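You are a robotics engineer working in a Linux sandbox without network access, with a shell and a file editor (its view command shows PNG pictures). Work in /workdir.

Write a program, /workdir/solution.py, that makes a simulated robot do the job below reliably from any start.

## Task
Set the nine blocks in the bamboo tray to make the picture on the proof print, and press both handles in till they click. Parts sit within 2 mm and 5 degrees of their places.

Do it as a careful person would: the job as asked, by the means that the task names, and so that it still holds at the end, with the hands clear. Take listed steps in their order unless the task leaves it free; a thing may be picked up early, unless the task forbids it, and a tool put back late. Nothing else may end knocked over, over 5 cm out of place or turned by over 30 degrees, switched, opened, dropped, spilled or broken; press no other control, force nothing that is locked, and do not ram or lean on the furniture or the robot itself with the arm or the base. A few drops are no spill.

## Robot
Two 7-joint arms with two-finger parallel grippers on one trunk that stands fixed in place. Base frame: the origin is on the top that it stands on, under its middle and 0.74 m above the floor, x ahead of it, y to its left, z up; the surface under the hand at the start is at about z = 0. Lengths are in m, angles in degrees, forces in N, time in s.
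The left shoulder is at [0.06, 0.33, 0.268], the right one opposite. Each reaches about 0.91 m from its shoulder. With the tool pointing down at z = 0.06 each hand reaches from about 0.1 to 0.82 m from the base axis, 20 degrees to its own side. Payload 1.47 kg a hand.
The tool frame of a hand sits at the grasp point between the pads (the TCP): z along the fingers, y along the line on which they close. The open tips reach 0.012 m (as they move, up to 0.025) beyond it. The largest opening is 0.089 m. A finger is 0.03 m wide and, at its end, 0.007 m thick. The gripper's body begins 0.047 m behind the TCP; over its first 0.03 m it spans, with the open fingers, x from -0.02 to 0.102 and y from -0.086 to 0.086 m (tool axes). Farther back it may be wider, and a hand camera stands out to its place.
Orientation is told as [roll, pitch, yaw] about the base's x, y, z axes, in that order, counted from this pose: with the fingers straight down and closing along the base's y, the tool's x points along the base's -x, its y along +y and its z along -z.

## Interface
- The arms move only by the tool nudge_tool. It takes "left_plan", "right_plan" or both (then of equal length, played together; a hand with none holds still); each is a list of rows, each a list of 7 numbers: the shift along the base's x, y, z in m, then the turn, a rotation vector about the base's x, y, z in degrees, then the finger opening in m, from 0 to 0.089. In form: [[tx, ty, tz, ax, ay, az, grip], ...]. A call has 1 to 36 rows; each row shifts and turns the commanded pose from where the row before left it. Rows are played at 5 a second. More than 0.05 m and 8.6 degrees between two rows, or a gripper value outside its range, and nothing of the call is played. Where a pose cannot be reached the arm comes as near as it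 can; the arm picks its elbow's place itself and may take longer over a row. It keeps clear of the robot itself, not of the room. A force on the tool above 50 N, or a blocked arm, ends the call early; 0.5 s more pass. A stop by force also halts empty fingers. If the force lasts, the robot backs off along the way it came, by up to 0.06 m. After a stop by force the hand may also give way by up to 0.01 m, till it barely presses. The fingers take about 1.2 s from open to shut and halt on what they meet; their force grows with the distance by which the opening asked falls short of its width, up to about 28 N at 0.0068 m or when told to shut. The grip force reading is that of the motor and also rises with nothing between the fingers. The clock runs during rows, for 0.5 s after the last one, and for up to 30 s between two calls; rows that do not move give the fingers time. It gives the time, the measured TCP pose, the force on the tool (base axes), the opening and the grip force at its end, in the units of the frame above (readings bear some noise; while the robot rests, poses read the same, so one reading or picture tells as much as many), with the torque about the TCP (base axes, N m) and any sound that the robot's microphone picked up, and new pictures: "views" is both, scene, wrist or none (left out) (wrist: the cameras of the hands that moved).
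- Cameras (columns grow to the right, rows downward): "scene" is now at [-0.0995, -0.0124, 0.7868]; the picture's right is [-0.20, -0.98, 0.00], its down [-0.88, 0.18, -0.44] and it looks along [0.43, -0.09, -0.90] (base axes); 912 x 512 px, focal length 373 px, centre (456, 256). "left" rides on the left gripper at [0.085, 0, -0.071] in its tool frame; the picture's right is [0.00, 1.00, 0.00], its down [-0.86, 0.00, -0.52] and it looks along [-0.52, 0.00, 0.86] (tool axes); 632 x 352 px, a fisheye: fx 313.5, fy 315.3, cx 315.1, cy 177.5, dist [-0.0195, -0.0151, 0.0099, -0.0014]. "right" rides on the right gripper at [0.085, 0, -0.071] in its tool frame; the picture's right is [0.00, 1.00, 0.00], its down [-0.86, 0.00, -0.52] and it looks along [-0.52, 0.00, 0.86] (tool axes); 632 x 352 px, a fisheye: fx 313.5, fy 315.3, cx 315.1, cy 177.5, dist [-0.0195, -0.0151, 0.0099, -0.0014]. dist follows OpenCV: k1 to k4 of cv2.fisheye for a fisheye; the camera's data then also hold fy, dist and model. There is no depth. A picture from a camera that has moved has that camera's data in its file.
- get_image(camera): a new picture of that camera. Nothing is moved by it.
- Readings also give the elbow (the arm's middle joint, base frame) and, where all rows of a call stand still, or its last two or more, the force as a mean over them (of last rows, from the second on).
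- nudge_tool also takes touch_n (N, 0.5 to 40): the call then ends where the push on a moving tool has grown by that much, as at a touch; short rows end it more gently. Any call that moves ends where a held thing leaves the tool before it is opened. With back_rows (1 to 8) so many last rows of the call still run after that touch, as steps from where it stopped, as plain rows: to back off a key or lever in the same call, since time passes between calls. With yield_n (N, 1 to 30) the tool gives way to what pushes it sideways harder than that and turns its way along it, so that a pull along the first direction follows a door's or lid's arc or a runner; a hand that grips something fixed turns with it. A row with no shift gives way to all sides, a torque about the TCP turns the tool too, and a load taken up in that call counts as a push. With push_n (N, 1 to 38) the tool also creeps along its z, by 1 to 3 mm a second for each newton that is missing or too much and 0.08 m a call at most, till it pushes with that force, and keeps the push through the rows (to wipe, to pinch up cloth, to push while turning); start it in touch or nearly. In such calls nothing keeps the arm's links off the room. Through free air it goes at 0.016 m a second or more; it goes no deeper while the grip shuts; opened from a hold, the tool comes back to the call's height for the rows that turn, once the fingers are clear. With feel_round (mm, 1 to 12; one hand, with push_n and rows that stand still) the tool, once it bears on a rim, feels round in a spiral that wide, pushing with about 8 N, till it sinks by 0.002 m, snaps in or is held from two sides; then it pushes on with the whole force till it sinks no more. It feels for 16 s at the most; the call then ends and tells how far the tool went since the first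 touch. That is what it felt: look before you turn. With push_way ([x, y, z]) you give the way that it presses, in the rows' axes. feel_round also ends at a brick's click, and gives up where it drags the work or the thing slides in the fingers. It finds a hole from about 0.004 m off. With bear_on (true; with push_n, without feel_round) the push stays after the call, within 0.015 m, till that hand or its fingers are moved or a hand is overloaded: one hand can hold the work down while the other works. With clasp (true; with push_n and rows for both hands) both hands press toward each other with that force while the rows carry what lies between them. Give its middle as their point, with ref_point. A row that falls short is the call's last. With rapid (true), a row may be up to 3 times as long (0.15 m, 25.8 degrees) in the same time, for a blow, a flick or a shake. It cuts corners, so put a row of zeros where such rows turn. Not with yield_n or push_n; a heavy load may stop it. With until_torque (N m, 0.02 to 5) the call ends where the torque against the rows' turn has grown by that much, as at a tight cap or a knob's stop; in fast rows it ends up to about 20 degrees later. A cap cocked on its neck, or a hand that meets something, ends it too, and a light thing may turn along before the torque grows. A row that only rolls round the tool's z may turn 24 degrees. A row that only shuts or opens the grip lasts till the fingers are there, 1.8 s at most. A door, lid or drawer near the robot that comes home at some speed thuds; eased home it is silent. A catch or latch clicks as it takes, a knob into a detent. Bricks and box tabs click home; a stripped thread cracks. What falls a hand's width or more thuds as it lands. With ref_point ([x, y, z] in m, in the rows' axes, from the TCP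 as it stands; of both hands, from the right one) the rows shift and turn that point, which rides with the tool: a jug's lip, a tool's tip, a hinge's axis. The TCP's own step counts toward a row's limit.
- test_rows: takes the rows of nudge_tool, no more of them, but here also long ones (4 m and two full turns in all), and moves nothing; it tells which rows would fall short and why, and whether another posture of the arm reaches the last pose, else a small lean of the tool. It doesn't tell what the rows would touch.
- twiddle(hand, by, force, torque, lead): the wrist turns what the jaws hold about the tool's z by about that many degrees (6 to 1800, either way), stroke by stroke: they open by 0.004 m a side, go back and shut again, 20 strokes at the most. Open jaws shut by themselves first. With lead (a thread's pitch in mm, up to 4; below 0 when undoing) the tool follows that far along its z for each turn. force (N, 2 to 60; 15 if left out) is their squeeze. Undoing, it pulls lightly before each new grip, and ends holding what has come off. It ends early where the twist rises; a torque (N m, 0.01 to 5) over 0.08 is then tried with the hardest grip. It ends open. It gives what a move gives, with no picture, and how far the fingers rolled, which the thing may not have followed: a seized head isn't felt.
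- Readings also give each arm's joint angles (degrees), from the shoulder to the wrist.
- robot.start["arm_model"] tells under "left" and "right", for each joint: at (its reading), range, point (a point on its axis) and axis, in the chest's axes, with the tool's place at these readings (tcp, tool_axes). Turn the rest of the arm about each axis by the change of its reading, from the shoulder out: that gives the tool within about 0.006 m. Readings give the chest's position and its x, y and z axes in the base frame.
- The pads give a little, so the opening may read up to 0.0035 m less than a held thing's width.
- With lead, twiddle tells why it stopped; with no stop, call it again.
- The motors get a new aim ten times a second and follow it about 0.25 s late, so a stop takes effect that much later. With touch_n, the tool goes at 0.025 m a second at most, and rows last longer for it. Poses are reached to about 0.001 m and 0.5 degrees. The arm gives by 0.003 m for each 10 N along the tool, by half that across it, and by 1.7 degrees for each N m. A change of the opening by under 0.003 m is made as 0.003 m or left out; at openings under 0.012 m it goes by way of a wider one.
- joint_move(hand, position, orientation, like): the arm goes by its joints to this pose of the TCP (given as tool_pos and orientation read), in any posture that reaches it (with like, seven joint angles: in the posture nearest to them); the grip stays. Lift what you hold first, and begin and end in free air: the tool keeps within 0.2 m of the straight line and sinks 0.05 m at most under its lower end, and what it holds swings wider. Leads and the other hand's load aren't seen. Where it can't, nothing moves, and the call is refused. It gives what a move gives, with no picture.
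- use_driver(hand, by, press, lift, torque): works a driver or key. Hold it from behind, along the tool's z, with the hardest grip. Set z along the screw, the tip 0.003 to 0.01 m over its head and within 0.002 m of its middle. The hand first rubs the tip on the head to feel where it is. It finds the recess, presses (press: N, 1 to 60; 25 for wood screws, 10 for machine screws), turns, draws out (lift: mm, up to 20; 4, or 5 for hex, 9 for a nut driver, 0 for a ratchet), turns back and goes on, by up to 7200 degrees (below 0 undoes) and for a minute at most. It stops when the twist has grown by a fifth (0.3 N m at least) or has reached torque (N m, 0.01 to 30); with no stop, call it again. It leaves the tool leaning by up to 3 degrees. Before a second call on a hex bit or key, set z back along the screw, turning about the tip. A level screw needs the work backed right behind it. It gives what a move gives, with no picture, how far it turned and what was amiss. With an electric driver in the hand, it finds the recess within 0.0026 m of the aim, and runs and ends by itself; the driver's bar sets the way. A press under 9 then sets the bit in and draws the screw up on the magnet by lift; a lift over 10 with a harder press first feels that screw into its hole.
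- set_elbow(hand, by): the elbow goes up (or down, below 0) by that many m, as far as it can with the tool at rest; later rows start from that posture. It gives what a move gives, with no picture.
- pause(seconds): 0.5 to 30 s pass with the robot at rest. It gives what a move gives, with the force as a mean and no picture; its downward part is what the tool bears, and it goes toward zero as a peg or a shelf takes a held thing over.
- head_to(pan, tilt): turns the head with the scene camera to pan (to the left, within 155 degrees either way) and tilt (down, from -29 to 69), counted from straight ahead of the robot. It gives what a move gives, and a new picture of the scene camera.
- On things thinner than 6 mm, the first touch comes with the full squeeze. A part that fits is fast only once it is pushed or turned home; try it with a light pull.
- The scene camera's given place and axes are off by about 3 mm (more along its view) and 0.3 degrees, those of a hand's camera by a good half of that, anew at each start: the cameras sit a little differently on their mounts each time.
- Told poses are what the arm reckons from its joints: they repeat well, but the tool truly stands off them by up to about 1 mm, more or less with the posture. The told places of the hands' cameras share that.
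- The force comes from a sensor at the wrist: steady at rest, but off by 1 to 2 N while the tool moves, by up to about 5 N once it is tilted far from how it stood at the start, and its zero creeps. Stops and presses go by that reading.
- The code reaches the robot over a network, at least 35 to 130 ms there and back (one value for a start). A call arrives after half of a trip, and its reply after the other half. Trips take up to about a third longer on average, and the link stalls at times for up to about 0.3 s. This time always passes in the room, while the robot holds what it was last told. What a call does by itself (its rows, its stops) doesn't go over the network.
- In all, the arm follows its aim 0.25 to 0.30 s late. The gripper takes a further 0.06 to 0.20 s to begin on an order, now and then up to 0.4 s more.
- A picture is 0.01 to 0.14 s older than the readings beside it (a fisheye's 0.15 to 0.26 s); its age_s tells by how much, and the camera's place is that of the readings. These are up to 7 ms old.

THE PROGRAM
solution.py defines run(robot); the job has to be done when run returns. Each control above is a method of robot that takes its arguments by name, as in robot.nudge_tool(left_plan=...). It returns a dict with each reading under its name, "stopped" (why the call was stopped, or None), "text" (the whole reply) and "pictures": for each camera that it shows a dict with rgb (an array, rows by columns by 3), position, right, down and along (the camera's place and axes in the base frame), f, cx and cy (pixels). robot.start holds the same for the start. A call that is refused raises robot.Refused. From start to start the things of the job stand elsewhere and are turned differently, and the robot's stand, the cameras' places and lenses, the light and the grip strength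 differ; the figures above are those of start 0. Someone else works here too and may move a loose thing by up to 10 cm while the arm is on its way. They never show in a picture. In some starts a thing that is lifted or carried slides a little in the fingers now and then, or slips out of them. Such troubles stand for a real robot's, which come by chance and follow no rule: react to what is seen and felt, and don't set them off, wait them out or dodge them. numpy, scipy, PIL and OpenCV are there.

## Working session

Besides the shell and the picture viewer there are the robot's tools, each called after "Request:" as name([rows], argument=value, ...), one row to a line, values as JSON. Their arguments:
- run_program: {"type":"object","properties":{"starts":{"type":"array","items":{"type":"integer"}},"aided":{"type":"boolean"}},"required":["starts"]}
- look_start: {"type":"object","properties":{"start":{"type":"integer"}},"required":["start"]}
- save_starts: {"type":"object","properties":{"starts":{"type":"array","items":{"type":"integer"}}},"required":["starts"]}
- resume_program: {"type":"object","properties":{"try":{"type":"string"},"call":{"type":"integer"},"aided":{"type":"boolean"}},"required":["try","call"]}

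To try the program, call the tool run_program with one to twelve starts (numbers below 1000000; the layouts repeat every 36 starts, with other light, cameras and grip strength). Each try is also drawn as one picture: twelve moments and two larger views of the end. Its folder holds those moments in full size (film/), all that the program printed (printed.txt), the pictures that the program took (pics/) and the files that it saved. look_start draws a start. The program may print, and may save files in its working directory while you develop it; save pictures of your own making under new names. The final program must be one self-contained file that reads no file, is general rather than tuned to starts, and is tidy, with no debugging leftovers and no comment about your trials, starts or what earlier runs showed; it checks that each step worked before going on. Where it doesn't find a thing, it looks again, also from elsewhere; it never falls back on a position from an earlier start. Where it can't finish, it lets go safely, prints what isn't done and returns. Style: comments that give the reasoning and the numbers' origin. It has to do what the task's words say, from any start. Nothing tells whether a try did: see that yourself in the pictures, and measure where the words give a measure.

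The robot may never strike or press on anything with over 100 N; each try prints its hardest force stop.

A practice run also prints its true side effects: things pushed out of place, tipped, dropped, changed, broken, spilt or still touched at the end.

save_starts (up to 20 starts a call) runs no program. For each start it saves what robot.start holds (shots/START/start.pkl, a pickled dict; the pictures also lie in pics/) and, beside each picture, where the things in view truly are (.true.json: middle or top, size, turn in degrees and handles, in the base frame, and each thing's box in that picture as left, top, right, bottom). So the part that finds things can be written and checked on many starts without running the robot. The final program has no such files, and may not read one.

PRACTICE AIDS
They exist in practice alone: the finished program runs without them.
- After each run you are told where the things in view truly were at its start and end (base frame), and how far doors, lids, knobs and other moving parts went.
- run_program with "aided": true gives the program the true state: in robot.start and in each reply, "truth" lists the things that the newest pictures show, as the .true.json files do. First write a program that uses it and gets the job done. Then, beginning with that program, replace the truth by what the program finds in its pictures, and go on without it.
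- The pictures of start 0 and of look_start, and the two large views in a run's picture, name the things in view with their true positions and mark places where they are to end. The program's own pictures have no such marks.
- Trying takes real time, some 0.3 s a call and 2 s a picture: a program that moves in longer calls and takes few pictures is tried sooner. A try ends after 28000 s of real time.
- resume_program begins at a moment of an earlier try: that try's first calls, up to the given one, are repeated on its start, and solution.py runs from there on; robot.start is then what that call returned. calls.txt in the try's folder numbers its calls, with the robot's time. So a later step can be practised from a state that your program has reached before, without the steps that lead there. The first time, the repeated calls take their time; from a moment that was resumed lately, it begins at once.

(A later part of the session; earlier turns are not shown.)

```bash
cd /workdir && cat src/p4_scene.py
```

```text
# ------------------------------------------------------------------------------------------
# Keeping track of what lies where
# ------------------------------------------------------------------------------------------
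TABLE = Solids([(pose((0, 0, -.5)), np.array([2, 2, .5]))])
# What a thing can rest on in the tray: the floors of pockets and holes, the ribs between the
# pockets, and the rims. Each is given as x, y, the height of its top, and half sizes in x and y.
TRAY_FLOORS = [(0, 0, -POCKET_DEPTH, .09, .09), (0, 0, -LOOSE_DEPTH, .12, .09)]
TRAY_RIBS = [rib for s in (-1, 1) for rib in (
    (s * PITCH / 2, 0, 0, .0045, .09), (0, s * PITCH / 2, 0, .09, .0045),
    (0, s * .091, 0, .12, .0055), (s * .0925, 0, 0, .007, .09), (s * HOLE_X, 0, 0, .013, .028))]
TRAY_SUPPORTS = [(pose((x, y, top - .005)), np.array([dx, dy, .005]))
                 for x, y, top, dx, dy in TRAY_FLOORS + TRAY_RIBS]
PARKED = np.array([.27, .36, .40])       # of the left hand: high, and over its own side
# Patches of the table that together take in all that the hands can reach, from right to left.
PATCHES = [(.30, -.33), (.45, -.45), (.08, -.17), (.33, -.05), (.30, .22), (.08, .15), (.42, .36)]
MORE_PATCHES = [(.15, -.52), (.52, -.20), (.15, 0), (.50, .10), (.15, .45), (-.05, -.17),
                (-.05, .17)]


def tile_middle(row, column):
    return np.array([(column - 1) * TILE, (1 - row) * TILE, 0])


class Scene(Mover):
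    def __init__(self, robot):
        super().__init__(robot)
        self.print, self.tray, self.board = Print(), make_tray(), make_board()
        self.tiles, self.handles, self.back = {}, [Handle(1), Handle(2)], Back()
        self.edges_too = False               # whether blocks are looked for on their edges
        # Less the margins of note_walls, this is the room that the arms start in.
        self.table, self.walls = lattice((0, .5), (-.56, .56)), Solids()
        self.setbacks = []                   # (arm, tool pose) at which something went wrong
        self.chance = np.random.default_rng(0)               # makes each new try a little different
        self.gains, self.offsets, self.views = {}, {}, {}    # of each hand's camera
        for arm in self.arms:
            picture = robot.start['pictures'][arm.side]
            self.gains[arm] = white_balance(picture['rgb'])
            self.offsets[arm] = mount_error(View(picture), arm.tool)
            self.take_in(arm, picture)

    @property
    def blocks(self):
        return [self.tiles[place] for place in sorted(self.tiles)]

    @property
    def things(self):
        return [self.print, self.tray, self.board, *self.blocks, *self.handles, self.back]

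    # -- what is in the way ---------------------------------------------------------------
    def parts(self, *but):
        """All things, where they were last seen. The face-down block is one of the missing ones."""
        but += tuple(block for block in self.blocks if block.missing and self.back in but)
        return sum((thing.solids() for thing in self.things
                    if thing.pose is not None and thing not in but), Solids())

    def screens(self, but=None):
        """What may hide a thing. The tray is taken smaller, so that it doesn't hide what touches
        it; what hides the tray from within is its own cargo."""
        return sum((thing.solids(-.004 * (thing is self.tray)) for thing in self.things
                    if not thing.missing and thing not in (but, self.board)
                    and (thing.seat is None or but is not self.tray)), Solids())

    def supports(self):
        """What things rest on, drawn in by the error of its place, and clear of the pegs' holes."""
        boxes = []
        if not self.board.missing:
            (holder, _), (board, _) = self.board.solids().boxes
            boxes += [(holder, HOLDER - (.003, .026, 0)), (holder @ pose(-PEG_LENGTH * Z), HOLDER),
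                      (board, BOARD - (.003, .003, 0))]
        if not self.tray.missing:
            boxes += moved_boxes(self.tray.pose, TRAY_SUPPORTS)
            boxes += [(block.pose, BLOCK - (.003, .003, 0)) for block in self.blocks
                      if block.seat is not None]
        return TABLE + Solids(boxes)

    def room(self, arm, other_parked=False):
        """All that stands higher than the parts, the other arm included. The robot keeps some
        35 mm between its arms of its own accord, so a planned way has to as well."""
        other = self.other(arm)
        room = TABLE + self.walls + MAST + Solids(balls=other.column_balls())
        if self.print.pose is not None:
            room += self.print.solids(.005)
        if other_parked and not self.parked(other):
            return room + Solids(balls=[*PARKED * (1, other.outward, 1) + .14 * Z, .13])
        room += other.solids(.035 - ARM_GAP)
        return room + other.load.solids() if other.load else room

    def own_screens(self, arm, T):
        """The parts of the robot that can block a camera's sight, with its tool at T."""
        fingers = [(at, half + .002) for at, half in finger_boxes(arm.width)]
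        linkage = finger_balls(arm.width)
        balls = [moved_balls(T, linkage[linkage[:, 3] > 0]),
                 self.left.column_balls(), self.right.column_balls()]
        return MAST + Solids(moved_boxes(T, fingers), np.vstack(balls))

    # -- pictures -------------------------------------------------------------------------
    def snap(self, arm):
        """A picture from where the hand is. It is up to 0.26 s old, hence the pause."""
        self.call('pause', seconds=.5)
        return self.take_in(arm, self.robot.get_image(camera=arm.side)['pictures'][arm.side])

    def take_in(self, arm, picture):
        blocked = (self.own_screens(arm, arm.tool) + self.other(arm).solids()
                   + Solids(balls=arm.arm_balls(arm.q)[0][0]))
        view = self.views[arm] = View(picture, self.gains[arm], self.offsets[arm], blocked)
        self.study(view)
        if view.eye[2] > .25:
            self.note_walls(view)
        return view

    def study(self, view):
        """Check all that should be in the picture, and search it for all that is missing."""
        @functools.cache
        def top():
            """At about the height of a block's face on the board; drawn only for a search."""
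            return TopView(view, .022, Solids() if self.print.missing else self.print.solids())

        for thing in (self.print, self.tray, self.board):
            if not self.follow(thing, view):
                self.choose(thing, view, thing.guesses(view, top()), .008)
        if self.board.missing:       # the parts' distance is told by what they lie on
            return
        lost = [block for block in self.blocks if not self.follow(block, view)]
        patches = painted_patches(view, top(), self.back, self.supports()) if lost else []
        for block, guesses in block_guesses(view, patches, lost).items():
            self.choose(block, view, guesses, .005)
        # A block that shows nowhere may lie on its face, or stand on its edge.
        wanted = any(block.missing for block in lost) or self.back.in_hand is not None
        if not (wanted and self.follow(self.back, view)):
            self.back.pose, self.back.missing, self.back.blur = None, True, np.inf
            self.choose(self.back, view, self.back_guesses(view, patches) if wanted else [], .005)
        for handle in [handle for handle in self.handles if not self.follow(handle, view)]:
            self.choose(handle, view, handle.guesses(view, top()), .005)

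    def back_guesses(self, view, patches):
        """One that leans on the print doesn't stand out as a patch, so all its foot is tried."""
        guesses = self.back.guesses(view, patches)
        if self.edges_too:
            foot = lattice(np.arange(-.13, .14, .02), [-1.5 * TILE], [2 * BLOCK[2]])
            places = np.vstack([apply(self.print.pose, foot)] + [T[:3, 3] for T in patches])
            guesses += self.back.steep_guesses(view, places, self.screens(), self.supports())
        return guesses

    def follow(self, thing, view):
        """Fit a thing anew where it was; False if it has to be searched for."""
        if thing.seat is not None:
            thing.pose = self.tray.pose @ thing.seat
        if thing.seat is not None or thing.in_hand is not None:
            return True
        if thing.pose is None:
            return False
        outline = apply(thing.pose, thing.outline[:, :3])
        if view.pixel(thing.pose[:3, 3]) > FAR or not view.frames(outline).any():
            return not thing.missing
        T, quality, shown = self.check(thing, thing.pose, view, .004)
        if quality > thing.kept:
            self.accept(thing, T, view)
        elif thing in (self.print, self.board):      # kept clear of till they show elsewhere
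            return shown < .4
        elif shown > .4 if thing is self.tray else shown > .8 and view.blur(T[:3, 3]) < SHARP:
            thing.missing = True
        return not thing.missing

    def check(self, thing, T, view, reach):
        return thing.check(T, view, self.screens(thing), self.supports(), reach)

    def choose(self, thing, view, guesses, reach):
        """Take the best of the guesses, if it is good and no part like it is known to be there."""
        like = self.blocks if thing is self.back else self.handles if thing in self.handles else []
        taken = [apply(other.pose, other.heart) for other in like
                 if other is not thing and not other.missing]
        taken = view.project(np.reshape(taken, (-1, 3)))

        def good(T, quality, shown):
            heart = apply(T, thing.heart)
            gaps = np.linalg.norm(taken - view.project(heart), axis=1) * view.pixel(heart)
            near = view.pixel(T[:3, 3]) < FAR or thing is self.print
            return quality > thing.sure and shown > .25 and near and (gaps > .01).all()

        fits = [self.check(thing, T, view, reach) for T in guesses]
        if fits := [fit for fit in fits if good(*fit)]:
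            self.accept(thing, best_fit(fits)[0], view)

    def accept(self, thing, T, view):
        """Take the pose over, unless it only repeats one from a much nearer view."""
        if thing is self.tray:
            # It looks the same both ways round: keep to one, at first the one that has the
            # picture's top away from the robot.
            upward = X if thing.pose is None else thing.pose[:3, 1]
            T = T if T[:3, 1] @ upward >= 0 else T @ turn(Z, 180)
        if thing is self.board:
            T = levelled(T, HOLDER_TOP)
        large = thing in (self.print, self.tray, self.board)
        blur = view.pixel(T[:3, 3]) if large else view.blur(T[:3, 3])
        if blur < max(1.3 * thing.blur, .0009) or apart(T, thing.pose)[0] > 7 * blur:
            thing.pose, thing.blur = T, blur
        thing.missing, thing.seen_in = False, view

    def unread_tiles(self):
        return [place for place in itertools.product(range(3), repeat=2) if place not in self.tiles]

    def cut_tiles(self, view):
        """Learn each block's looks from its tile, where that is seen whole."""
        T, quality, _ = self.print.check(self.print.pose, view, Solids(), None, .004)
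        for place in self.unread_tiles():
            points = apply(T, face_points(48, TILE / 2) + tile_middle(*place))
            if quality > self.print.kept and view.sees(points.reshape(-1, 3)).all():
                self.tiles[place] = Block(*place, view.sample(points))

    def note_walls(self, view):
        """Walls stand at the table's edges. So the arms keep over what has been seen to be
        table, within its nearest straight bounds to the right, ahead and to the left. They keep
        short of those, since joint_move may stray from a planned way, the elbows most of all."""
        top = TopView(view, 0, self.screens())
        wood = (np.linalg.norm(chroma(blurred(top.rgb, 1)) - WOOD, axis=-1) < .08) & (top.seen > 0)
        wood = cv2.erode(np.uint8(wood), np.ones((5, 5)), borderValue=0) > 0
        points = np.vstack([self.table, top.points[wood][:, :2]])
        self.table, self.walls = cv2.convexHull(np.float32(points))[:, 0], Solids()
        for side, short in ((-90, .09), (0, .05), (90, .09)):
            frames = [flat(.25, .3 * np.sign(side), 0, side + angle) for angle in range(-15, 16)]
            extents = [((self.table - frame[:2, 3]) @ frame[:2, 0]).max() for frame in frames]
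            wall = frames[np.argmin(extents)] @ pose((min(extents) - short + .5) * X)
            self.walls += Solids([(wall, np.array([.5, 2, 2]))])

    # -- getting about --------------------------------------------------------------------
    def shun(self, arm, T):
        """A cost for poses within some 3 cm and 14 degrees of a setback."""
        gaps = [apart(T, where) for which, where in self.setbacks if which is arm]
        return 400 * np.exp(-((np.reshape(gaps, (-1, 2)) / (.03, 14)) ** 2).sum(1)).sum()

    def lowest(self, arm, T=None):
        return bottom(moved_balls(arm.tool if T is None else T, arm.hand_balls()))

    def lifted(self, arm, height):
        """The aim moved till the lowest point is that high, along the fingers if they are steep."""
        back = -arm.aim[:3, 2] if tilt(-arm.aim[:3, 2]) < 40 else Z
        return shifted(arm.aim, back * (height - self.lowest(arm)) / back[2])

    def rise(self, arm):
        """Draw the hand back, the way that its fingers point, till it is clear of the other
        hand and over all the parts."""
        other = self.other(arm)
        beside = other.solids() + (other.load.solids() if other.load else Solids())
        if beside.gap(moved_balls(arm.tool, arm.hand_balls())) < ARM_GAP:
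            self.line(arm, arm.aim @ pose(-.07 * Z), .01, touch_n=15)
        if self.lowest(arm) < CRUISE - .005:
            self.line(arm, self.lifted(arm, CRUISE), .012)

    def go(self, arm, *poses, onward=lambda q: 0):
        """Bring the tool to the first pose, in a posture from which it can go on to the others.
        onward gives what postures will cost after that."""
        self.rise(arm)
        try:
            for tries in range(3):
                room = self.room(arm)
                q, cost = arm.approach(poses, room, arm.hand_balls())
                if not len(q):
                    raise Trouble(f'the {arm.side} arm has no posture for it')
                cost += onward(q) + self.chance.uniform(0, 150 * tries, len(q))
                route = arm.route(q, cost, room)
                if len(route) == 2 and np.abs(route[1] - route[0]).max() < 15:
                    self.line(arm, poses[0])     # so short a way is as good as straight
                    break
                try:
                    self.swing(arm, route)
                    break
                except Trouble:
                    if tries == 2:
                        raise
            if apart(arm.tool, poses[0])[0] > .005:
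                raise Trouble(f'the {arm.side} arm fell short')
        except Trouble:
            self.setbacks.append((arm, poses[0]))
            raise

    def parked(self, arm):
        return np.linalg.norm(arm.tool[:3, 3] - PARKED * (1, arm.outward, 1)) < .02

    def park(self, arm):
        if not self.parked(arm):
            self.rise(arm)
            room, hand, place = self.room(arm), arm.hand_balls(), PARKED * (1, arm.outward, 1)
            poses = [flat(*place, yaw) @ pose(R=DOWN) for yaw in range(0, 360, 45)]
            costs = [arm.effort(*arm.postures(T, room, hand)) + self.shun(arm, T) for T in poses]
            self.go(arm, poses[np.argmin(costs)])

    def using(self, arm, point):
        """The cost of working there with this arm: the other one has to be parked, and a reach
        far across to its side is cramped."""
        return 80 * (not self.parked(self.other(arm))) + 800 * max(-arm.outward * point[1] - .05, 0)

    def viewpoints(self, arm, points, distance, directions):
        """The cost and the tool's pose for each view of the points from one of the directions."""
        middle, other = points.mean(0), self.other(arm)
        room, hand = self.room(arm, not other.load), arm.hand_balls()
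        screens = Solids() if self.print.missing else self.print.solids(-.005)
        screens += other.solids() if other.load else Solids()
        for way, roll in itertools.product(directions, range(0, 360, 45)):
            right = unit(np.cross(Y, way))
            camera = pose(middle + distance * way, np.c_[right, np.cross(right, way), -way])
            # Aimed 8 degrees low, as the fingers fill the picture's lower part.
            camera = camera @ turn(Z, roll) @ turn(X, -8)
            T = camera @ inv(MOUNT)
            balls = moved_balls(T, hand)
            if tilt(-T[:3, 2]) < 65 and room.gap(balls) > .02 and bottom(balls) > CRUISE:
                view = self.views[arm].changed(pose=camera, blocked=self.own_screens(arm, T))
                hidden = 1 - view.sees(points, screens).mean()
                yield (arm.effort(*arm.postures(T, room, hand)) + 1200 * hidden
                       + self.shun(arm, T) + self.using(arm, middle)), T

    def aim_camera(self, points, distance, directions):
        """Bring a free hand to where its camera sees the points, and return its arm; None if
        there is no such place. The next best places are much like the best, so they are skipped."""
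        options = [(cost, arm, T) for arm in self.arms if not arm.load
                   for cost, T in self.viewpoints(arm, points, distance, directions)
                   if cost < np.inf]
        for _, arm, T in sorted(options, key=cost_of)[:12:4]:
            with contextlib.suppress(Trouble):
                if not self.other(arm).load:
                    self.park(self.other(arm))
                self.go(arm, T)
                return arm
        return None

    def look_at(self, points, distance, directions=None):
        """Straight from above the lamps glare off the blocks, so a view leans by 22 degrees."""
        directions = directions or [
            apply(turn(Z, angle + self.chance.uniform(0, 60)) @ turn(Y, 22), Z)
            for angle in range(0, 360, 60)]
        arm = self.aim_camera(points, distance, directions)
        return arm and self.snap(arm)

    def look_over(self, x, y, distance=.33):
        return self.look_at(lattice(*[(-.07, 0, .07)] * 2, [.02]) + (x, y, 0), distance)

    def read_print(self):
        """Find the print and learn its tiles. The hands first go up to where they pass over it."""
        for arm in self.arms:
            self.line(arm, shifted(arm.tool, (.38 - arm.tool[2, 3]) * Z), .04)
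        for angle, arm in itertools.product((0, 40, -80), self.arms):
            if self.print.missing:
                self.line(arm, pose(arm.aim[:3, 3], turn(Z, angle)[:3, :3] @ arm.aim[:3, :3]))
                self.snap(arm)
        for y in (0, .25, -.25):     # then from over the near half of the table, looking ahead
            if self.print.missing:
                ahead = lattice([.55], (y - .15, y + .15), (0, 2 * PRINT_HEIGHT))
                self.look_at(ahead, .45, [apply(turn(Y, -35), Z)])
        corners = lattice(*[(-.6 * TILE, .6 * TILE)] * 2, [.002])
        for lean in (0, 15, -15, 0):
            if self.print.pose is not None and self.unread_tiles():
                points = np.vstack([tile_middle(*place) + corners for place in self.unread_tiles()])
                facing = (self.print.pose @ turn(Y, lean))[:3, 2]
                if view := self.look_at(apply(self.print.pose, points), .34, [facing]):
                    self.cut_tiles(view)
        if self.unread_tiles():
            raise Trouble('the proof print could not be read')

    def survey(self):
        for x, y in PATCHES:
            self.look_over(x, y)

    def search(self, thing):
        """Look where it was, from far enough to take in 10 cm all round; then everywhere."""
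        places = PATCHES + MORE_PATCHES
        if thing.pose is not None:
            last = thing.pose[:2, 3]
            places = [last, last] + sorted(places, key=lambda place: np.linalg.norm(place - last))
        # A block may be the one that lies face down, which is found in the search for it.
        for place in places[:2] if thing is self.back else places:
            if thing.missing and (self.back.missing or thing not in self.blocks):
                self.look_over(*place, .3)

    def find(self, thing):
        """The search for a block on its edge is slow and less sure, so it comes last."""
        self.search(thing)
        if thing in self.blocks and thing.missing and self.back.missing:
            self.edges_too = True
            self.search(thing)
            self.edges_too = not self.back.missing
        return not thing.missing
```

```bash
cd /workdir && sed -n 1,340p src/p5_task.py
```

```text
# ------------------------------------------------------------------------------------------
# The job
# ------------------------------------------------------------------------------------------
# at is the tool in the part's frame as the fingers close, held once the part has turned to them.
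Grasp = collections.namedtuple('Grasp', 'cost at opening held')
Plan = collections.namedtuple('Plan', 'cost arm grasp')
USUAL_EFFORT = 150           # about what any move to a grasp costs
PASSING, DETOUR = 200, 1000  # the costs of a handover, and of laying a part down in between
TRIES = 8                    # for each part
TIME_LIMIT = 5400            # s: five times what the job takes
NO_POSTURES = np.zeros((0, 7)), np.zeros(0)
LEANS = (0, 12, -12, 24, -24)            # of the hand, about the line on which its fingers close
# For a handover the two hands, each 30 mm wide, share the bar with 4 mm between them. The one
# that takes a lying handle has a finger between the posts, which are 66 mm apart.
GIVING, TAKING = .015, .019
WHOLE_BAR = .0075            # how far the tips go past the bar's middle in a grasp from its top
LYING_BAR = .0043            # and at one that lies: they then stay 2.7 mm over the ground


def pinch(frame, along, depth, lean, width):
    """The tool for a grasp from the frame's +z side, closing along its y. The tips go past the
    origin by depth, along counts toward the hand's camera, and a leaning tip is raised by as
    much as its corner dips."""
    return (frame @ pose((-along, 0, .0105 * np.sin(np.radians(abs(lean))) - depth))
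            @ turn(Y, lean) @ pose(tip_reach(width) * Z, DOWN))


def bar_pinch(roll, yaw, along, depth, lean=0):
    """Across a handle's bar: from its top (roll 0), from a side or from the pegs' end."""
    return pinch(pose(BAR_AT) @ turn(Y, roll) @ turn(Z, yaw), along, depth, lean, Handle.width)


def block_pinch(frame, along=0, lean=0):
    """The tips are 5 mm over its foot, so that they stay 1 mm over the tray when it is seated."""
    return pinch(frame, along, .001, lean, Block.width)


def block_grasps():
    """Upright, wide open and in the middle where there is room."""
    for yaw, lean, along, opening in itertools.product(
            range(0, 360, 90), LEANS, (0, .008, -.008), (.060, .053)):
        at = block_pinch(turn(Z, yaw), along, lean)
        yield Grasp(8 * abs(lean) + 5000 * abs(along) + 40 * (opening < .058), at, opening, at)


def edge_grasps():
    """A block on its edge is taken from between its top and one face, a little nearer to the face:
    the hand leans by under 50 degrees both as it takes the block and as it lays it flat."""
    for face, yaw, way in itertools.product((0, 180), range(0, 360, 90), (1, -1)):
        at = block_pinch(turn(Y, face) @ turn(Z, yaw), -.008 * way, 42 * way)
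        yield Grasp(0, at, .060, at)


def handle_grasps():
    """A standing handle is taken round its whole bar. At one that lies beside something, the
    hand may come in askew, rolled about the bar, and with its tips less deep."""
    standing = [(0, along, lean, WHOLE_BAR, 0) for along in (TAKING, 0) for lean in LEANS]
    depths = [(LYING_BAR, 0), *itertools.product((LYING_BAR, .0015), (13, -13))]
    lying = [(roll, along, lean, depth, askew) for roll in (90, -90, 180)
             for along, lean in [(GIVING, 0), (-GIVING, 0)] + [(0, lean) for lean in LEANS]
             for depth, askew in depths]
    openings = {.030: 0, .021: 40}       # and their costs
    for (roll, along, lean, depth, askew), yaw, opening in itertools.product(
            standing + lying, (90, -90), openings):
        cost = 8 * (abs(lean) + abs(askew)) + 5000 * (TAKING - abs(along))
        at, held = (bar_pinch(angle, yaw, along, depth, lean) for angle in (roll + askew, roll))
        yield Grasp(cost + openings[opening] + 100 * (depth < LYING_BAR), at, opening, held)
    # Where its bar lies against something it is taken by a post, 4 mm clear of the bar. That is
    # far from its middle, and dearer than nearly all grasps of the bar.
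    for y, roll, yaw, opening in itertools.product(
            (-HOLE_Y, HOLE_Y), (90, -90), (0, 180), openings):
        post = pose((0, y, -.010)) @ turn(Y, roll) @ turn(Z, yaw)
        at = pinch(post, 0, LYING_BAR, 0, Handle.width)
        yield Grasp(200 + openings[opening], at, opening, at)


BLOCK_GRASPS = sorted(block_grasps(), key=cost_of)
EDGE_GRASPS = list(edge_grasps())
HANDLE_GRASPS = sorted(handle_grasps(), key=cost_of)


def on_edge(part):
    return isinstance(part, Back) and tilt(part.pose[:3, 2]) > STEEP


def taking_grasp(part, in_hand):
    """Where the other hand can take a part from its top that is held from elsewhere, or None."""
    held = inv(in_hand)
    if isinstance(part, Back) and held[2, 2] < 0:
        return block_pinch(squared(held[:3, :3]) @ turn(Z, 90))
    off_middle, across_bar = abs(held[1, 3]), abs(held[1, 2]) < .2
    if isinstance(part, Handle) and held[2, 2] > -.5 and across_bar and off_middle > GIVING / 2:
        along = TAKING + max(GIVING - off_middle, 0)
        return bar_pinch(0, 90 * np.sign(held[1, 3]), along, WHOLE_BAR)
    return None


def over(T, hand, back=Z):
    """The pose from which the hand comes down on T, against the way back."""
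    return shifted(T, back * max(CRUISE - bottom(moved_balls(T, hand)), 0) / back[2])


def clearance(T, hand, back, solids):
    """The least gap round the hand on its last 7 cm to T; at the very end it may touch down."""
    poses = np.array([shifted(T, back * way) for way in (.0015, .005, .01, .02, .035, .05, .07)])
    return solids.gap(moved_balls(poses, hand)).min()


class Job(Scene):
    # -- planning -------------------------------------------------------------------------
    def access(self, arm, T, hand, back, *touched, gap=FINGER_GAP, alone=True, leeway=0):
        """The postures from which the arm can come down on T, and what each would cost. If it
        works alone, the other arm will be parked by then. Leeway is the last bit of the way,
        on which it may enter the margins round the tall things."""
        if tilt(-T[:3, 2]) < 55:
            room = self.room(arm, alone)
            tall = Solids(room.boxes[1:], np.vstack([room.balls, arm.column_balls()]))
            near = clearance(T, hand, back, TABLE + self.parts(*touched))
            wide = clearance(shifted(T, leeway * back), hand, back, tall)
            if near > gap and wide > .006:
                above = over(T, hand, back)
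                q, cost = arm.approach([above, T], room, hand)
                return q, (cost + 1e5 * max(.004 - near, 0) + 1e4 * max(.025 - wide, 0)
                           + self.shun(arm, T) + self.shun(arm, above))
        return NO_POSTURES

    def grasp_access(self, arm, part, grasp, gap=FINGER_GAP):
        T, hand = part.pose @ grasp.at, arm.hand_balls(grasp.opening)
        # The tips reach 2.5 mm farther as they close, and must not brush over another part then.
        tips = moved_balls(T @ pose(.0025 * Z), hand[hand[:, 2] > hand[:, 2].max() - .003])
        if self.parts(part, self.tray, self.board).gap(tips) < gap:
            return NO_POSTURES
        # A block that leans on the print lies within the 11 mm that are kept round that.
        return self.access(arm, T, hand, -T[:3, 2], part, gap=gap, leeway=.015 * on_edge(part))

    def seat_access(self, arm, part, in_hand, seat):
        hand = np.vstack([arm.hand_balls(part.release), moved_balls(in_hand, part.outline)])
        T = self.tray.pose @ seat @ inv(in_hand)
        return self.access(arm, T, hand, Z, part, self.tray, self.board)

    def onward_costs(self, arm, part, in_hand, q):
        """What it will cost to seat the part once it is held like that, from each posture."""
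        taken, costs = taking_grasp(part, in_hand), [np.full(len(q), DETOUR)]
        for seat in part.seats:
            if taken is None:
                ends, cost = self.seat_access(arm, part, in_hand, seat)
                extra = np.maximum(ways(q, ends, True) - USUAL_EFFORT, 0)
                costs.append((extra + cost).min(1, initial=np.inf))
            else:
                _, cost = self.seat_access(self.other(arm), part, inv(taken), seat)
                costs.append(np.full(len(q), PASSING + cost.min(initial=np.inf)))
        return np.min(costs, 0)

    def plan(self, part):
        """The best arm and grasp. One that can't seat the part comes last: it only serves to
        lay the part down where there is more room."""
        best = Plan(np.inf, None, None)
        grasps = (HANDLE_GRASPS if part in self.handles else
                  EDGE_GRASPS if on_edge(part) else BLOCK_GRASPS)
        for grasp, arm in itertools.product(grasps, self.arms):
            least = grasp.cost + self.using(arm, part.pose[:3, 3]) + (0 if part.seats else DETOUR)
            if least + USUAL_EFFORT < best.cost:
                q, cost = self.grasp_access(arm, part, grasp)
                cost = least + np.maximum(cost + ways(arm.q, q, False)[0], USUAL_EFFORT)
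                if cost.min(initial=np.inf) < best.cost:
                    cost += self.onward_costs(arm, part, inv(grasp.held), q) if part.seats else 0
                    best = min(best, Plan(cost.min(), arm, grasp), key=cost_of)
        return best

    # -- touching a part ------------------------------------------------------------------
    def finger_plan(self, part, arms, alone=True):
        """The best way to set the shut fingers on the middle of its top: cost, arm, tool pose."""
        height = BAR[0] if part in self.handles else BLOCK[1] if on_edge(part) else BLOCK[2]
        top = apply(part.pose, part.heart) + height * Z
        along = unit(part.pose[:3, 0 if on_edge(part) else 1] * (1, 1, 0))
        frame, options = pose(top, np.c_[np.cross(along, Z), along, Z]), []
        for arm, yaw, lean in itertools.product(arms, range(0, 360, 90), (0, 25, -25)):
            T = pinch(frame @ turn(Z, yaw), 0, 0, lean, 0)
            cost = arm.effort(*self.access(arm, T, arm.hand_balls(0), Z, part, alone=alone))
            options.append((cost + self.using(arm, top) + 20 * abs(lean), arm, T))
        return min(options, key=cost_of)

    def finger_on(self, part, arms, alone=True):
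        """Set the shut fingers on it, lightly. Returns the arm, and how much too high it met it."""
        cost, arm, T = self.finger_plan(part, arms, alone)
        if cost == np.inf:
            raise Trouble(f'no finger can get at the {part.name}')
        if alone:
            self.park(self.other(arm))
        self.go(arm, over(T, arm.hand_balls(0)), T)
        self.grip(arm, 0)
        # In motion the force reads up to 2 N off, so 3 N is the lightest touch that is sure.
        for height, step, force in ((.009, .015, 6), (-.006, .001, 3)):
            if self.line(arm, shifted(T, height * Z), step, touch_n=force)['stopped']:
                return arm, arm.tool[2, 3] - T[2, 3]
        self.setbacks.append((arm, T))
        raise Trouble(f'the finger did not meet the {part.name}')

    def drag_free(self, part):
        """Where no grasp fits, a finger tip draws the part to the nearest place where one does.
        A block on its edge is drawn far, toward one of its faces, so that it comes to lie flat."""
        start, others, options = part.pose, self.parts(part) + MAST, []
        outline = moved_balls(start, part.outline) + (0, 0, .005, 0)     # low edges don't stop it
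        for far, angle in lattice((.003, .02, .045), range(0, 360, 45)):
            way = apply(turn(Z, angle), far * X)
            gap = min(others.gap(outline + np.r_[share * way, 0]) for share in (.5, 1))
            if gap > min(others.gap(outline), 0) - .001:
                part.pose = shifted(start, way)
                options.append((-abs(way @ start[:3, 2]) if on_edge(part) else
                                self.plan(part).cost + 2000 * far, way))
        part.pose = start
        cost, way = min(options, key=cost_of, default=(np.inf, None))
        if cost == np.inf:
            raise Trouble(f'there is no room to take the {part.name}')
        arm, _ = self.finger_on(part, self.arms)
        self.line(arm, shifted(arm.aim, -.0015 * Z))         # some 3 N, for the friction
        self.line(arm, shifted(arm.aim, way), .003, touch_n=12)
        part.pose = shifted(start, way)
        self.rise(arm)

    # -- taking a part --------------------------------------------------------------------
    def reach_for(self, part):
        """Go over the part, and down once two pictures on the way show it where it was planned."""
        for tries in range(5):
            if not self.find(part):
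                raise Trouble(f'the {part.name} is nowhere to be seen')
            _, arm, grasp = self.plan(part)
            if arm is None:
                if tries % 2:        # after a second look
                    self.drag_free(part)
                part.missing, part.blur = True, np.inf
                continue
            T = part.pose @ grasp.at
            try:
                self.park(self.other(arm))
                self.go(arm, over(T, arm.hand_balls(grasp.opening), -T[:3, 2]), T,
                        onward=functools.partial(self.onward_costs, arm, part, inv(grasp.held)))
            except Trouble:
                continue
            self.grip(arm, grasp.opening)
            if self.sees_at(arm, part, grasp):
                self.line(arm, part.pose @ grasp.at @ pose(-.03 * Z), .012)
                if self.sees_at(arm, part, grasp):
                    return arm, grasp
            self.rise(arm)
        raise Trouble(f'the hands could not get at the {part.name}')

    def sees_at(self, arm, part, grasp):
        """Does a new picture show the part so near its place that the grasp can follow it?"""
        planned = part.pose @ grasp.at
        if self.snap(arm) is not part.seen_in:
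            self.setbacks.append((arm, planned))
            part.missing = True
            return False
        off, turned = apart(part.pose @ grasp.at, planned)
        return off < .02 and turned < 15 and len(self.grasp_access(arm, part, grasp, 0)[0]) > 0

    def close_on(self, arm, part, grasp):
        T = part.pose @ grasp.at
        self.line(arm, T @ pose(-.022 * Z))
        self.steer(arm, T, .003, touch_n=4)
        if apart(arm.tool, T)[0] > .003:
            self.setbacks.append((arm, T))
            raise Trouble(f'a finger landed on something beside the {part.name}')
        self.squeeze(arm, part)

    def squeeze(self, arm, part):
        """12 mm under its width gives the full grip, and shows at once when it is gone."""
        self.grip(arm, part.width - .012)
        if abs(arm.width - part.width) > .003:
            self.grip(arm, part.release)
            self.setbacks.append((arm, arm.tool))
            raise Trouble(f'the fingers missed the {part.name}')

    def holds_fast(self, arm, handle, idle):
        """A handle that stands in the tray may have caught unheard, and must not be carried off
        with it. A light pull tells: a loose one weighs 0.3 N, the full tray bears down with 4 N."""
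        for seat in handle.seats:
            off, turned = apart(self.tray.pose @ seat, handle.pose)
            if off < .025 and turned < 25:
                self.line(arm, shifted(arm.aim, .004 * Z), .002)
                if arm.force[2] < idle[2] - 2.5:
                    self.line(arm, shifted(arm.aim, -.004 * Z), .002)
                    self.note_seat(handle, seat)
        return handle.seat is not None

    def pick(self, part):
        """Returns the arm that has lifted it, or None if it proves to be home already."""
        arm, grasp = self.reach_for(part)
        idle = arm.force
        self.close_on(arm, part, grasp)
        if part in self.handles and self.holds_fast(arm, part, idle):
            self.grip(arm, part.release)
            self.rise(arm)
            return None
        arm.load, part.in_hand = part, inv(grasp.held)
        self.line(arm, arm.aim @ pose(-.015 * Z), .005)
        self.rise(arm)
        return arm

    def fit_load(self, arm, *views):
        """See how the load really sits in the fingers."""
        part = arm.load
        T, support = part.fit_held(part.pose, views, self.screens(part), arm.tool)
        if support < .4:
            raise Trouble(f'the {part.name} is not seen in the fingers')
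        part.pose, part.in_hand = T, inv(arm.tool) @ T

    def meeting(self, giver, taken):
        """The giver's pose for a handover: the hands point toward each other, each from its own
        side, as low over the table and as steeply down as their two grasps allow."""
        held, best = inv(giver.load.in_hand), (np.inf, None)
        across = unit(held[:3, 2] - taken[:3, 2])
        side = unit(np.cross(across, held[:3, 1]))
        frame = pose(R=[side, across, np.cross(side, across)])
        hands = [(arm, at, arm.hand_balls(), self.room(arm, True))
                 for arm, at in ((giver, held), (self.other(giver), taken))]
        places = lattice((.26, .32, .38), (-.1, 0, .1), (-25, 0, 25), range(0, 360, 45))
        for x, y, yaw, roll in places:
            H = flat(x, y, 0, yaw + 90 + 90 * giver.outward) @ turn(Y, roll) @ frame
            lowest = min(self.lowest(arm, H @ at) for arm, at, _, _ in hands)
            H = shifted(H, (CRUISE + .005 - lowest) * Z)
            cost = 3000 * H[2, 3] + 20 * max(tilt(-(H @ at)[:3, 2]) for _, at, _, _ in hands)
            for arm, at, hand, room in hands:
                if cost + USUAL_EFFORT < best[0]:
                    T = H @ at
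                    cost += arm.effort(*arm.approach([T @ pose(-.07 * Z), T], room, hand))
                    cost += 1e4 * max(.04 - clearance(T, hand, -T[:3, 2], room), 0)
                    cost += self.shun(arm, T)
                else:
                    cost = np.inf
            best = min(best, (cost, H @ held), key=cost_of)
        if best[1] is None:
            raise Trouble('there is no room for a handover')
        return best[1]

    def hand_over(self, giver):
        """A lying handle is taken from its side, a face-down block from its back, and with that
        grasp it can't be set down the right way up. So the other hand takes it by its top."""
        taker, part = self.other(giver), giver.load
```

```bash
cd /workdir && sed -n 341,680p src/p5_task.py
```

```text
        taken, opening = taking_grasp(part, part.in_hand), part.width + .016
        T = self.meeting(giver, taken)
        self.go(giver, T, T @ pose(-.07 * Z))
        self.go(taker, part.pose @ taken @ pose(-.07 * Z), part.pose @ taken)
        self.grip(taker, opening)
        self.fit_load(giver, self.snap(taker))
        taken = taking_grasp(part, part.in_hand)
        if taken is None:
            raise Trouble(f'the {part.name} has shifted in the fingers')
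        self.close_on(taker, part, Grasp(0, taken, opening, taken))
        giver.unload()
        taker.load, part.in_hand = part, inv(taken)
        self.grip(giver, opening)
        self.park(giver)
        return taker

    # -- setting it down ------------------------------------------------------------------
    def touch_down(self, arm, T, below):
        """Come down on T, in steps that take out the tool's offset, and on till it touches."""
        for height in (.007, .0045, .002):
            self.steer(arm, shifted(T, height * Z), .004, touch_n=6)
        self.steer(arm, shifted(T, -below * Z), .001, touch_n=3)

    def free_place(self, arm):
        """The tool's pose with the load 5 mm over a free part of the board, lying the way up
        that it is nearest to, and with 25 mm all round for the fingers that take it up again."""
        part, options = arm.load, []
        upright = squared(DOWN @ part.in_hand[:3, :3])
        outline, others = moved_balls(upright, part.outline), self.parts(part, self.board)
        hand = np.vstack([arm.hand_balls(part.release), moved_balls(part.in_hand, part.outline)])
        height = BOARD_TOP - HOLDER_TOP - bottom(outline) + .005
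        for x, y, yaw in lattice(np.arange(-.57, -.05, .06), (-.05, 0, .05), range(0, 360, 60)):
            place = self.board.pose @ flat(x, y, height, yaw)
            if others.gap(moved_balls(place, outline)) > .025:
                T = place @ upright @ inv(part.in_hand)
                cost = arm.effort(*self.access(arm, T, hand, Z, part))
                options.append((cost + 1000 * abs(place[1, 3]), T))
        cost, T = min(options, key=cost_of, default=(np.inf, None))
        if cost == np.inf:
            raise Trouble(f'there is no room to lay the {part.name} down')
        return T

    def set_aside(self, arm):
        """Lay the load down in a free place, or else the way that it was lifted."""
        for _ in range(3):
            with contextlib.suppress(Trouble):
                self.park(self.other(arm))
                T = self.free_place(arm)
                self.go(arm, over(T, arm.hand_balls()), T)
                down = shifted(arm.aim, -self.lowest(arm) * Z)
                break
        else:
            down = self.lifted(arm, 0)
        self.line(arm, down, .003, touch_n=3)
        self.grip(arm, arm.unload().release)

    def view_of_tray(self, arm):
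        view = self.snap(arm)
        if view is not self.tray.seen_in:
            raise Trouble('the tray is not where it was')
        return view

    def sight_block(self, arm, height):
        """One picture of both block and tray, so that the camera's own errors drop out. The
        block's height over the tray tells how far along the line of sight it is."""
        block, view = arm.load, self.view_of_tray(arm)
        self.fit_load(arm, view)
        seen = bottom(moved_balls(inv(self.tray.pose) @ block.pose, block.outline))
        middle = view.at_height(block.pose[:3, 3], block.pose[2, 3] + height - seen)
        block.pose = pose(middle, block.pose[:3, :3])
        block.in_hand = inv(arm.tool) @ block.pose

    def bring_viewer(self, arm):
        """The hand's own camera looks along the bar; the other hand's is to look across it."""
        handle, along = arm.load, (-BAR[1], -HOLE_Y, HOLE_Y, BAR[1])
        points = apply(handle.pose, lattice([0], along, (-.02, 0, .02)))
        for distance, angles in ((.20, (0, 20, -20)), (.24, (0, 25, -25, 50, -50))):
            directions = [(handle.pose @ turn(Z, side + angle) @ turn(Y, lean))[:3, 2]
                          for side in (0, 180) for angle in angles for lean in (42, 52)]
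            if self.aim_camera(points, distance, directions):
                break

    def both_views(self, arm):
        """Each picture is tied to the tray that it shows, so that the two arms' errors drop out."""
        side = self.snap(self.other(arm))
        usable = side is self.tray.seen_in and not self.parked(self.other(arm))
        from_tray = inv(self.tray.pose) @ side.pose
        own = self.view_of_tray(arm)
        return [side.changed(pose=self.tray.pose @ from_tray), own] if usable else [own]

    def sight_handle(self, arm):
        views = self.both_views(arm)
        self.fit_load(arm, views[0])
        self.fit_load(arm, *views)

    def drops_in(self, arm, seat):
        """The pegs have 0.25 mm of play, but chamfered ends. Between fingers that are 2.5 mm
        loose on each side the handle can't topple, and finds the holes by its own weight."""
        in_hand, held, handle = arm.load.in_hand, arm.load.pose, arm.unload()
        self.grip(arm, handle.width + .005)
        views, others = self.both_views(arm), self.screens(handle)
        dropped = self.tray.pose @ pose((PEG_LENGTH - LOOSE_DEPTH) * Z) @ seat
        if handle.support_at(dropped, views, others) > .8 * handle.support_at(held, views, others):
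            handle.pose = dropped
            return True
        self.squeeze(arm, handle)
        arm.load, handle.in_hand, handle.missing = handle, in_hand, False
        return False

    def seat(self, arm):
        """Put the load into its pocket, or its holes, and let go. Returns the seat."""
        part, is_block = arm.load, isinstance(arm.load, Block)
        costs = [arm.effort(*self.seat_access(arm, part, part.in_hand, seat))
                 for seat in part.seats]
        if min(costs) == np.inf:
            raise Trouble(f'the {part.name} cannot be seated from this grasp')
        seat = part.seats[np.argmin(costs)]
        T = self.tray.pose @ seat @ inv(part.in_hand)
        self.go(arm, over(T, arm.hand_balls()), T)
        view = self.view_of_tray(arm)
        if is_block:
            self.fit_load(arm, view)
        # It is first set on the rim, 2.5 mm aside: that tells the tool's height when it is not in.
        on_rim = pose(part.depth * Z) @ seat
        T = self.tray.pose @ on_rim @ inv(part.in_hand) @ pose(.0025 * Y)
        self.line(arm, shifted(T, .012 * Z), .01, touch_n=6)
        self.touch_down(arm, T, .007)
        rim = arm.tool[2, 3]
        if not is_block:
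            self.bring_viewer(arm)
        # Should two tries at the sighted place fail, the next ones feel round it, by its play.
        for beside in .0007 * np.array([0 * X, 0 * X, X, -X, Y, -Y]):
            if is_block:
                self.sight_block(arm, arm.tool[2, 3] - rim)
            else:
                self.sight_handle(arm)
            T = self.tray.pose @ on_rim @ inv(part.in_hand) @ pose(beside)
            self.line(arm, shifted(arm.aim, (rim + .005 - arm.tool[2, 3]) * Z))
            self.touch_down(arm, T, part.depth + .003)
            sunk = (self.clicked or arm.tool[2, 3] < rim - .6 * part.depth
                    or not is_block and self.drops_in(arm, seat))
            if sunk:
                break
            if arm.tool[2, 3] > rim + .6 * part.depth:       # it has slid down between the fingers
                rim = arm.tool[2, 3]
        if arm.load:
            arm.unload()
        self.grip(arm, part.release)
        self.line(arm, shifted(arm.aim, .03 * Z), .006)
        if not sunk:
            raise Trouble(f'the {part.name} does not go in')
        return seat

    # -- clicking a handle home -----------------------------------------------------------
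    def hold_tray(self, arm, seat):
        """Where a handle juts out over the board's edge, pressing it would tip the tray. A finger
        that just touches a block at the far end prevents that."""
        if abs((inv(self.board.pose) @ self.tray.pose @ seat)[1, 3]) > BOARD[1]:
            far = [self.tiles[row, 0 if seat[0, 3] > 0 else 2] for row in range(3)]
            block = min(far, key=lambda block: cost_of(self.finger_plan(block, [arm], False)))
            with contextlib.suppress(Trouble):
                self.finger_on(block, [arm], False)

    def press(self, arm):
        """Press down till something clicks, and ease off again. A catch takes up to 40 N, and
        the robot stops at 50. The arm gives by 3 to 7 mm for each 10 N, and sideways too. A
        slanted push jams the pegs, so each step of 2 mm also takes back what the tool has
        strayed and what pushes it aside (1.5 mm for each 10 N)."""
        touch, idle, way = arm.tool[:3, 3], arm.force, 0 * Z
        while not self.clicked:
            push, moved = arm.force - idle, arm.tool[:3, 3] - touch
            if push[2] >= 42 or moved[2] <= -.006 or way[2] < -.04:
                break
            step = (.00015 * push - moved) * (1, 1, 0) - .002 * Z
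            way += step
            if self.line(arm, shifted(arm.aim, step))['stopped']:
                break
        self.line(arm, shifted(arm.aim, .005 * Z - way), .004)

    def press_home(self, arm, handle, seat):
        """Press on the bar's middle with the shut fingers. A light touch first tells by its
        height that the pegs are in their holes: on the rim it would stand 7 mm higher."""
        top = self.tray.pose @ seat @ pose(BAR_AT + BAR[2] * Z)
        T = min((pinch(top @ turn(Z, yaw), 0, 0, 0, 0) for yaw in (90, -90)),
                key=lambda T: apart(T, arm.tool)[1])
        self.line(arm, shifted(T, .02 * Z), opening=0)
        self.grip(arm, 0)
        self.line(arm, shifted(T, -.005 * Z), .002, touch_n=3)
        if abs(arm.tool[2, 3] - T[2, 3]) > .004:
            raise Trouble(f'the {handle.name} is not in its holes')
        if not self.clicked:
            self.hold_tray(self.other(arm), seat)
            self.press(arm)
        if not self.clicked:
            raise Trouble(f'the {handle.name} does not click')

    # -- one part, from where it lies to where it belongs ---------------------------------
    def place(self, part):
        if not (arm := self.pick(part)):
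            return
        if taking_grasp(part, part.in_hand) is not None:
            arm = self.hand_over(arm)
        self.clicked = False         # a weak catch may take at the first light touch
        seat = self.seat(arm)
        if isinstance(part, Handle):
            self.press_home(arm, part, seat)
        self.note_seat(part, seat)
        if isinstance(part, Block):
            self.confirm([part], self.snap(arm))
        self.rise(arm)

    def confirm(self, blocks, view=None):
        """A block is to be done again if none of four views shows it in its pocket, the right
        way round; glare can spoil any one of them."""
        for _ in range(4):
            if blocks and self.find(self.tray):
                points = np.vstack([apply(block.pose, block.outline[::9, :3]) for block in blocks])
                view = view or self.look_at(points, .27)
                if view and view is self.tray.seen_in:
                    blocks = [block for block in blocks if not block.shows_at(block.pose, view)]
                view = None
        for block in blocks:
            self.note_seat(block, None)

    def turn_over(self):
        """Which block it is, and how it is turned, shows once it lies face up. One that stands
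        on its edge is first laid flat, either way up."""
        try:
            arm = self.pick(self.back)
            self.set_aside(arm if on_edge(self.back) else self.hand_over(arm))
            self.back.missing, self.edges_too = True, False
        finally:
            for block in self.blocks:
                if block.missing and self.back.pose is not None:
                    block.pose = levelled(self.back.pose, self.back.pose[2, 3])

    def note_seat(self, part, seat):
        part.seat, part.missing = seat, seat is None
        part.pose = part.pose if seat is None else self.tray.pose @ seat
        self.tray.fill([thing for thing in self.things if thing.seat is not None])

    # -- the whole job --------------------------------------------------------------------
    def free_hands(self):
        """Lay down whatever is held, and bring both hands up clear of the parts."""
        for arm in sorted(self.arms, key=lambda arm: arm.load is not None):
            with contextlib.suppress(Slip):
                if arm.load:
                    self.set_aside(arm)
            if arm.width > arm.opening + .003:
                self.grip(arm, min(arm.width + .006, OPEN))
            self.rise(arm)

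    def next_part(self, todo, failures):
        """From right to left, so that the arms change over once. A part that costs as much as
        several moves is in a tight place, and waits till those round it are gone."""
        if not self.back.missing and failures[self.back] < TRIES:
            return self.back
        ready = sorted((part for part in todo if not part.missing),
                       key=lambda part: (failures[part], part.pose[1, 3]))
        cost = functools.cache(lambda part: self.plan(part).cost)
        return next((part for part in ready if cost(part) < 550), None) or min(
            ready, key=lambda part: min(cost(part), 3 * DETOUR) + DETOUR * failures[part],
            default=todo[0])

    def set_all(self, parts):
        failures, sought = collections.Counter(), set()
        while todo := [part for part in parts if part.seat is None and failures[part] < TRIES]:
            if self.time > TIME_LIMIT:
                raise Trouble('it is taking too long')
            # What is missing may lie in the way of the rest, so it is looked for first.
            sought |= {part for part in todo if part not in sought and not self.find(part)}
            if not any(self.find(self.tray) for _ in range(2)):
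                raise Trouble('the tray is nowhere to be seen')
            part = self.next_part(todo, failures)
            try:
                if part is self.back:
                    sought.clear()
                    failures[part] += 1
                    self.turn_over()
                else:
                    failures[part] += TRIES // 2 if part.missing else 1
                    self.place(part)
            except Slip:
                self.free_hands()
            except Trouble:
                self.setbacks += [(arm, arm.tool) for arm in self.arms if not self.parked(arm)]
                self.free_hands()

    def inspect(self):
        """Look at the blocks, then feel for any that stands proud: on a rim its top is at least
        2.5 mm higher, where the finger tips touch it."""
        self.confirm([block for block in self.blocks if block.seat is not None])
        if self.left_over(self.blocks):
            return
        # One hand feels them all, as the two arms' errors differ.
        arm = min(self.arms, key=lambda arm: sum(
            min(cost_of(self.finger_plan(block, [arm])), DETOUR) for block in self.blocks))
        heights = {}
        for block in self.blocks:
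            with contextlib.suppress(Trouble):
                _, heights[block] = self.finger_on(block, [arm])
        self.rise(arm)
        for block, height in heights.items():
            if height > np.median(list(heights.values())) + .0017:
                self.note_seat(block, None)

    @staticmethod
    def left_over(parts):
        return [part.name for part in parts if part.seat is None]

    def do(self):
        self.read_print()
        self.survey()
        if not self.find(self.board):
            raise Trouble('the board is nowhere to be seen')
        for _ in range(3):
            self.set_all(self.blocks)
            self.inspect()
            if not self.left_over(self.blocks):
                self.set_all(self.handles)
                self.inspect()
                if not self.left_over(self.blocks + self.handles):
                    return
        raise Trouble('three rounds of tries were not enough')


def run(robot):
    job = Job(robot)
    try:
        job.do()
        print('Done: the nine blocks make the picture, and both handles have clicked home.')
    except Trouble as trouble:
        blocks = ['the blocks'] if job.unread_tiles() else job.left_over(job.blocks)
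        print(f'Not done: {trouble}.')
        print('Not in place:', '; '.join(blocks + job.left_over(job.handles)))
    with contextlib.suppress(Trouble):
        job.free_hands()
        for arm in job.arms:
            job.park(arm)
```

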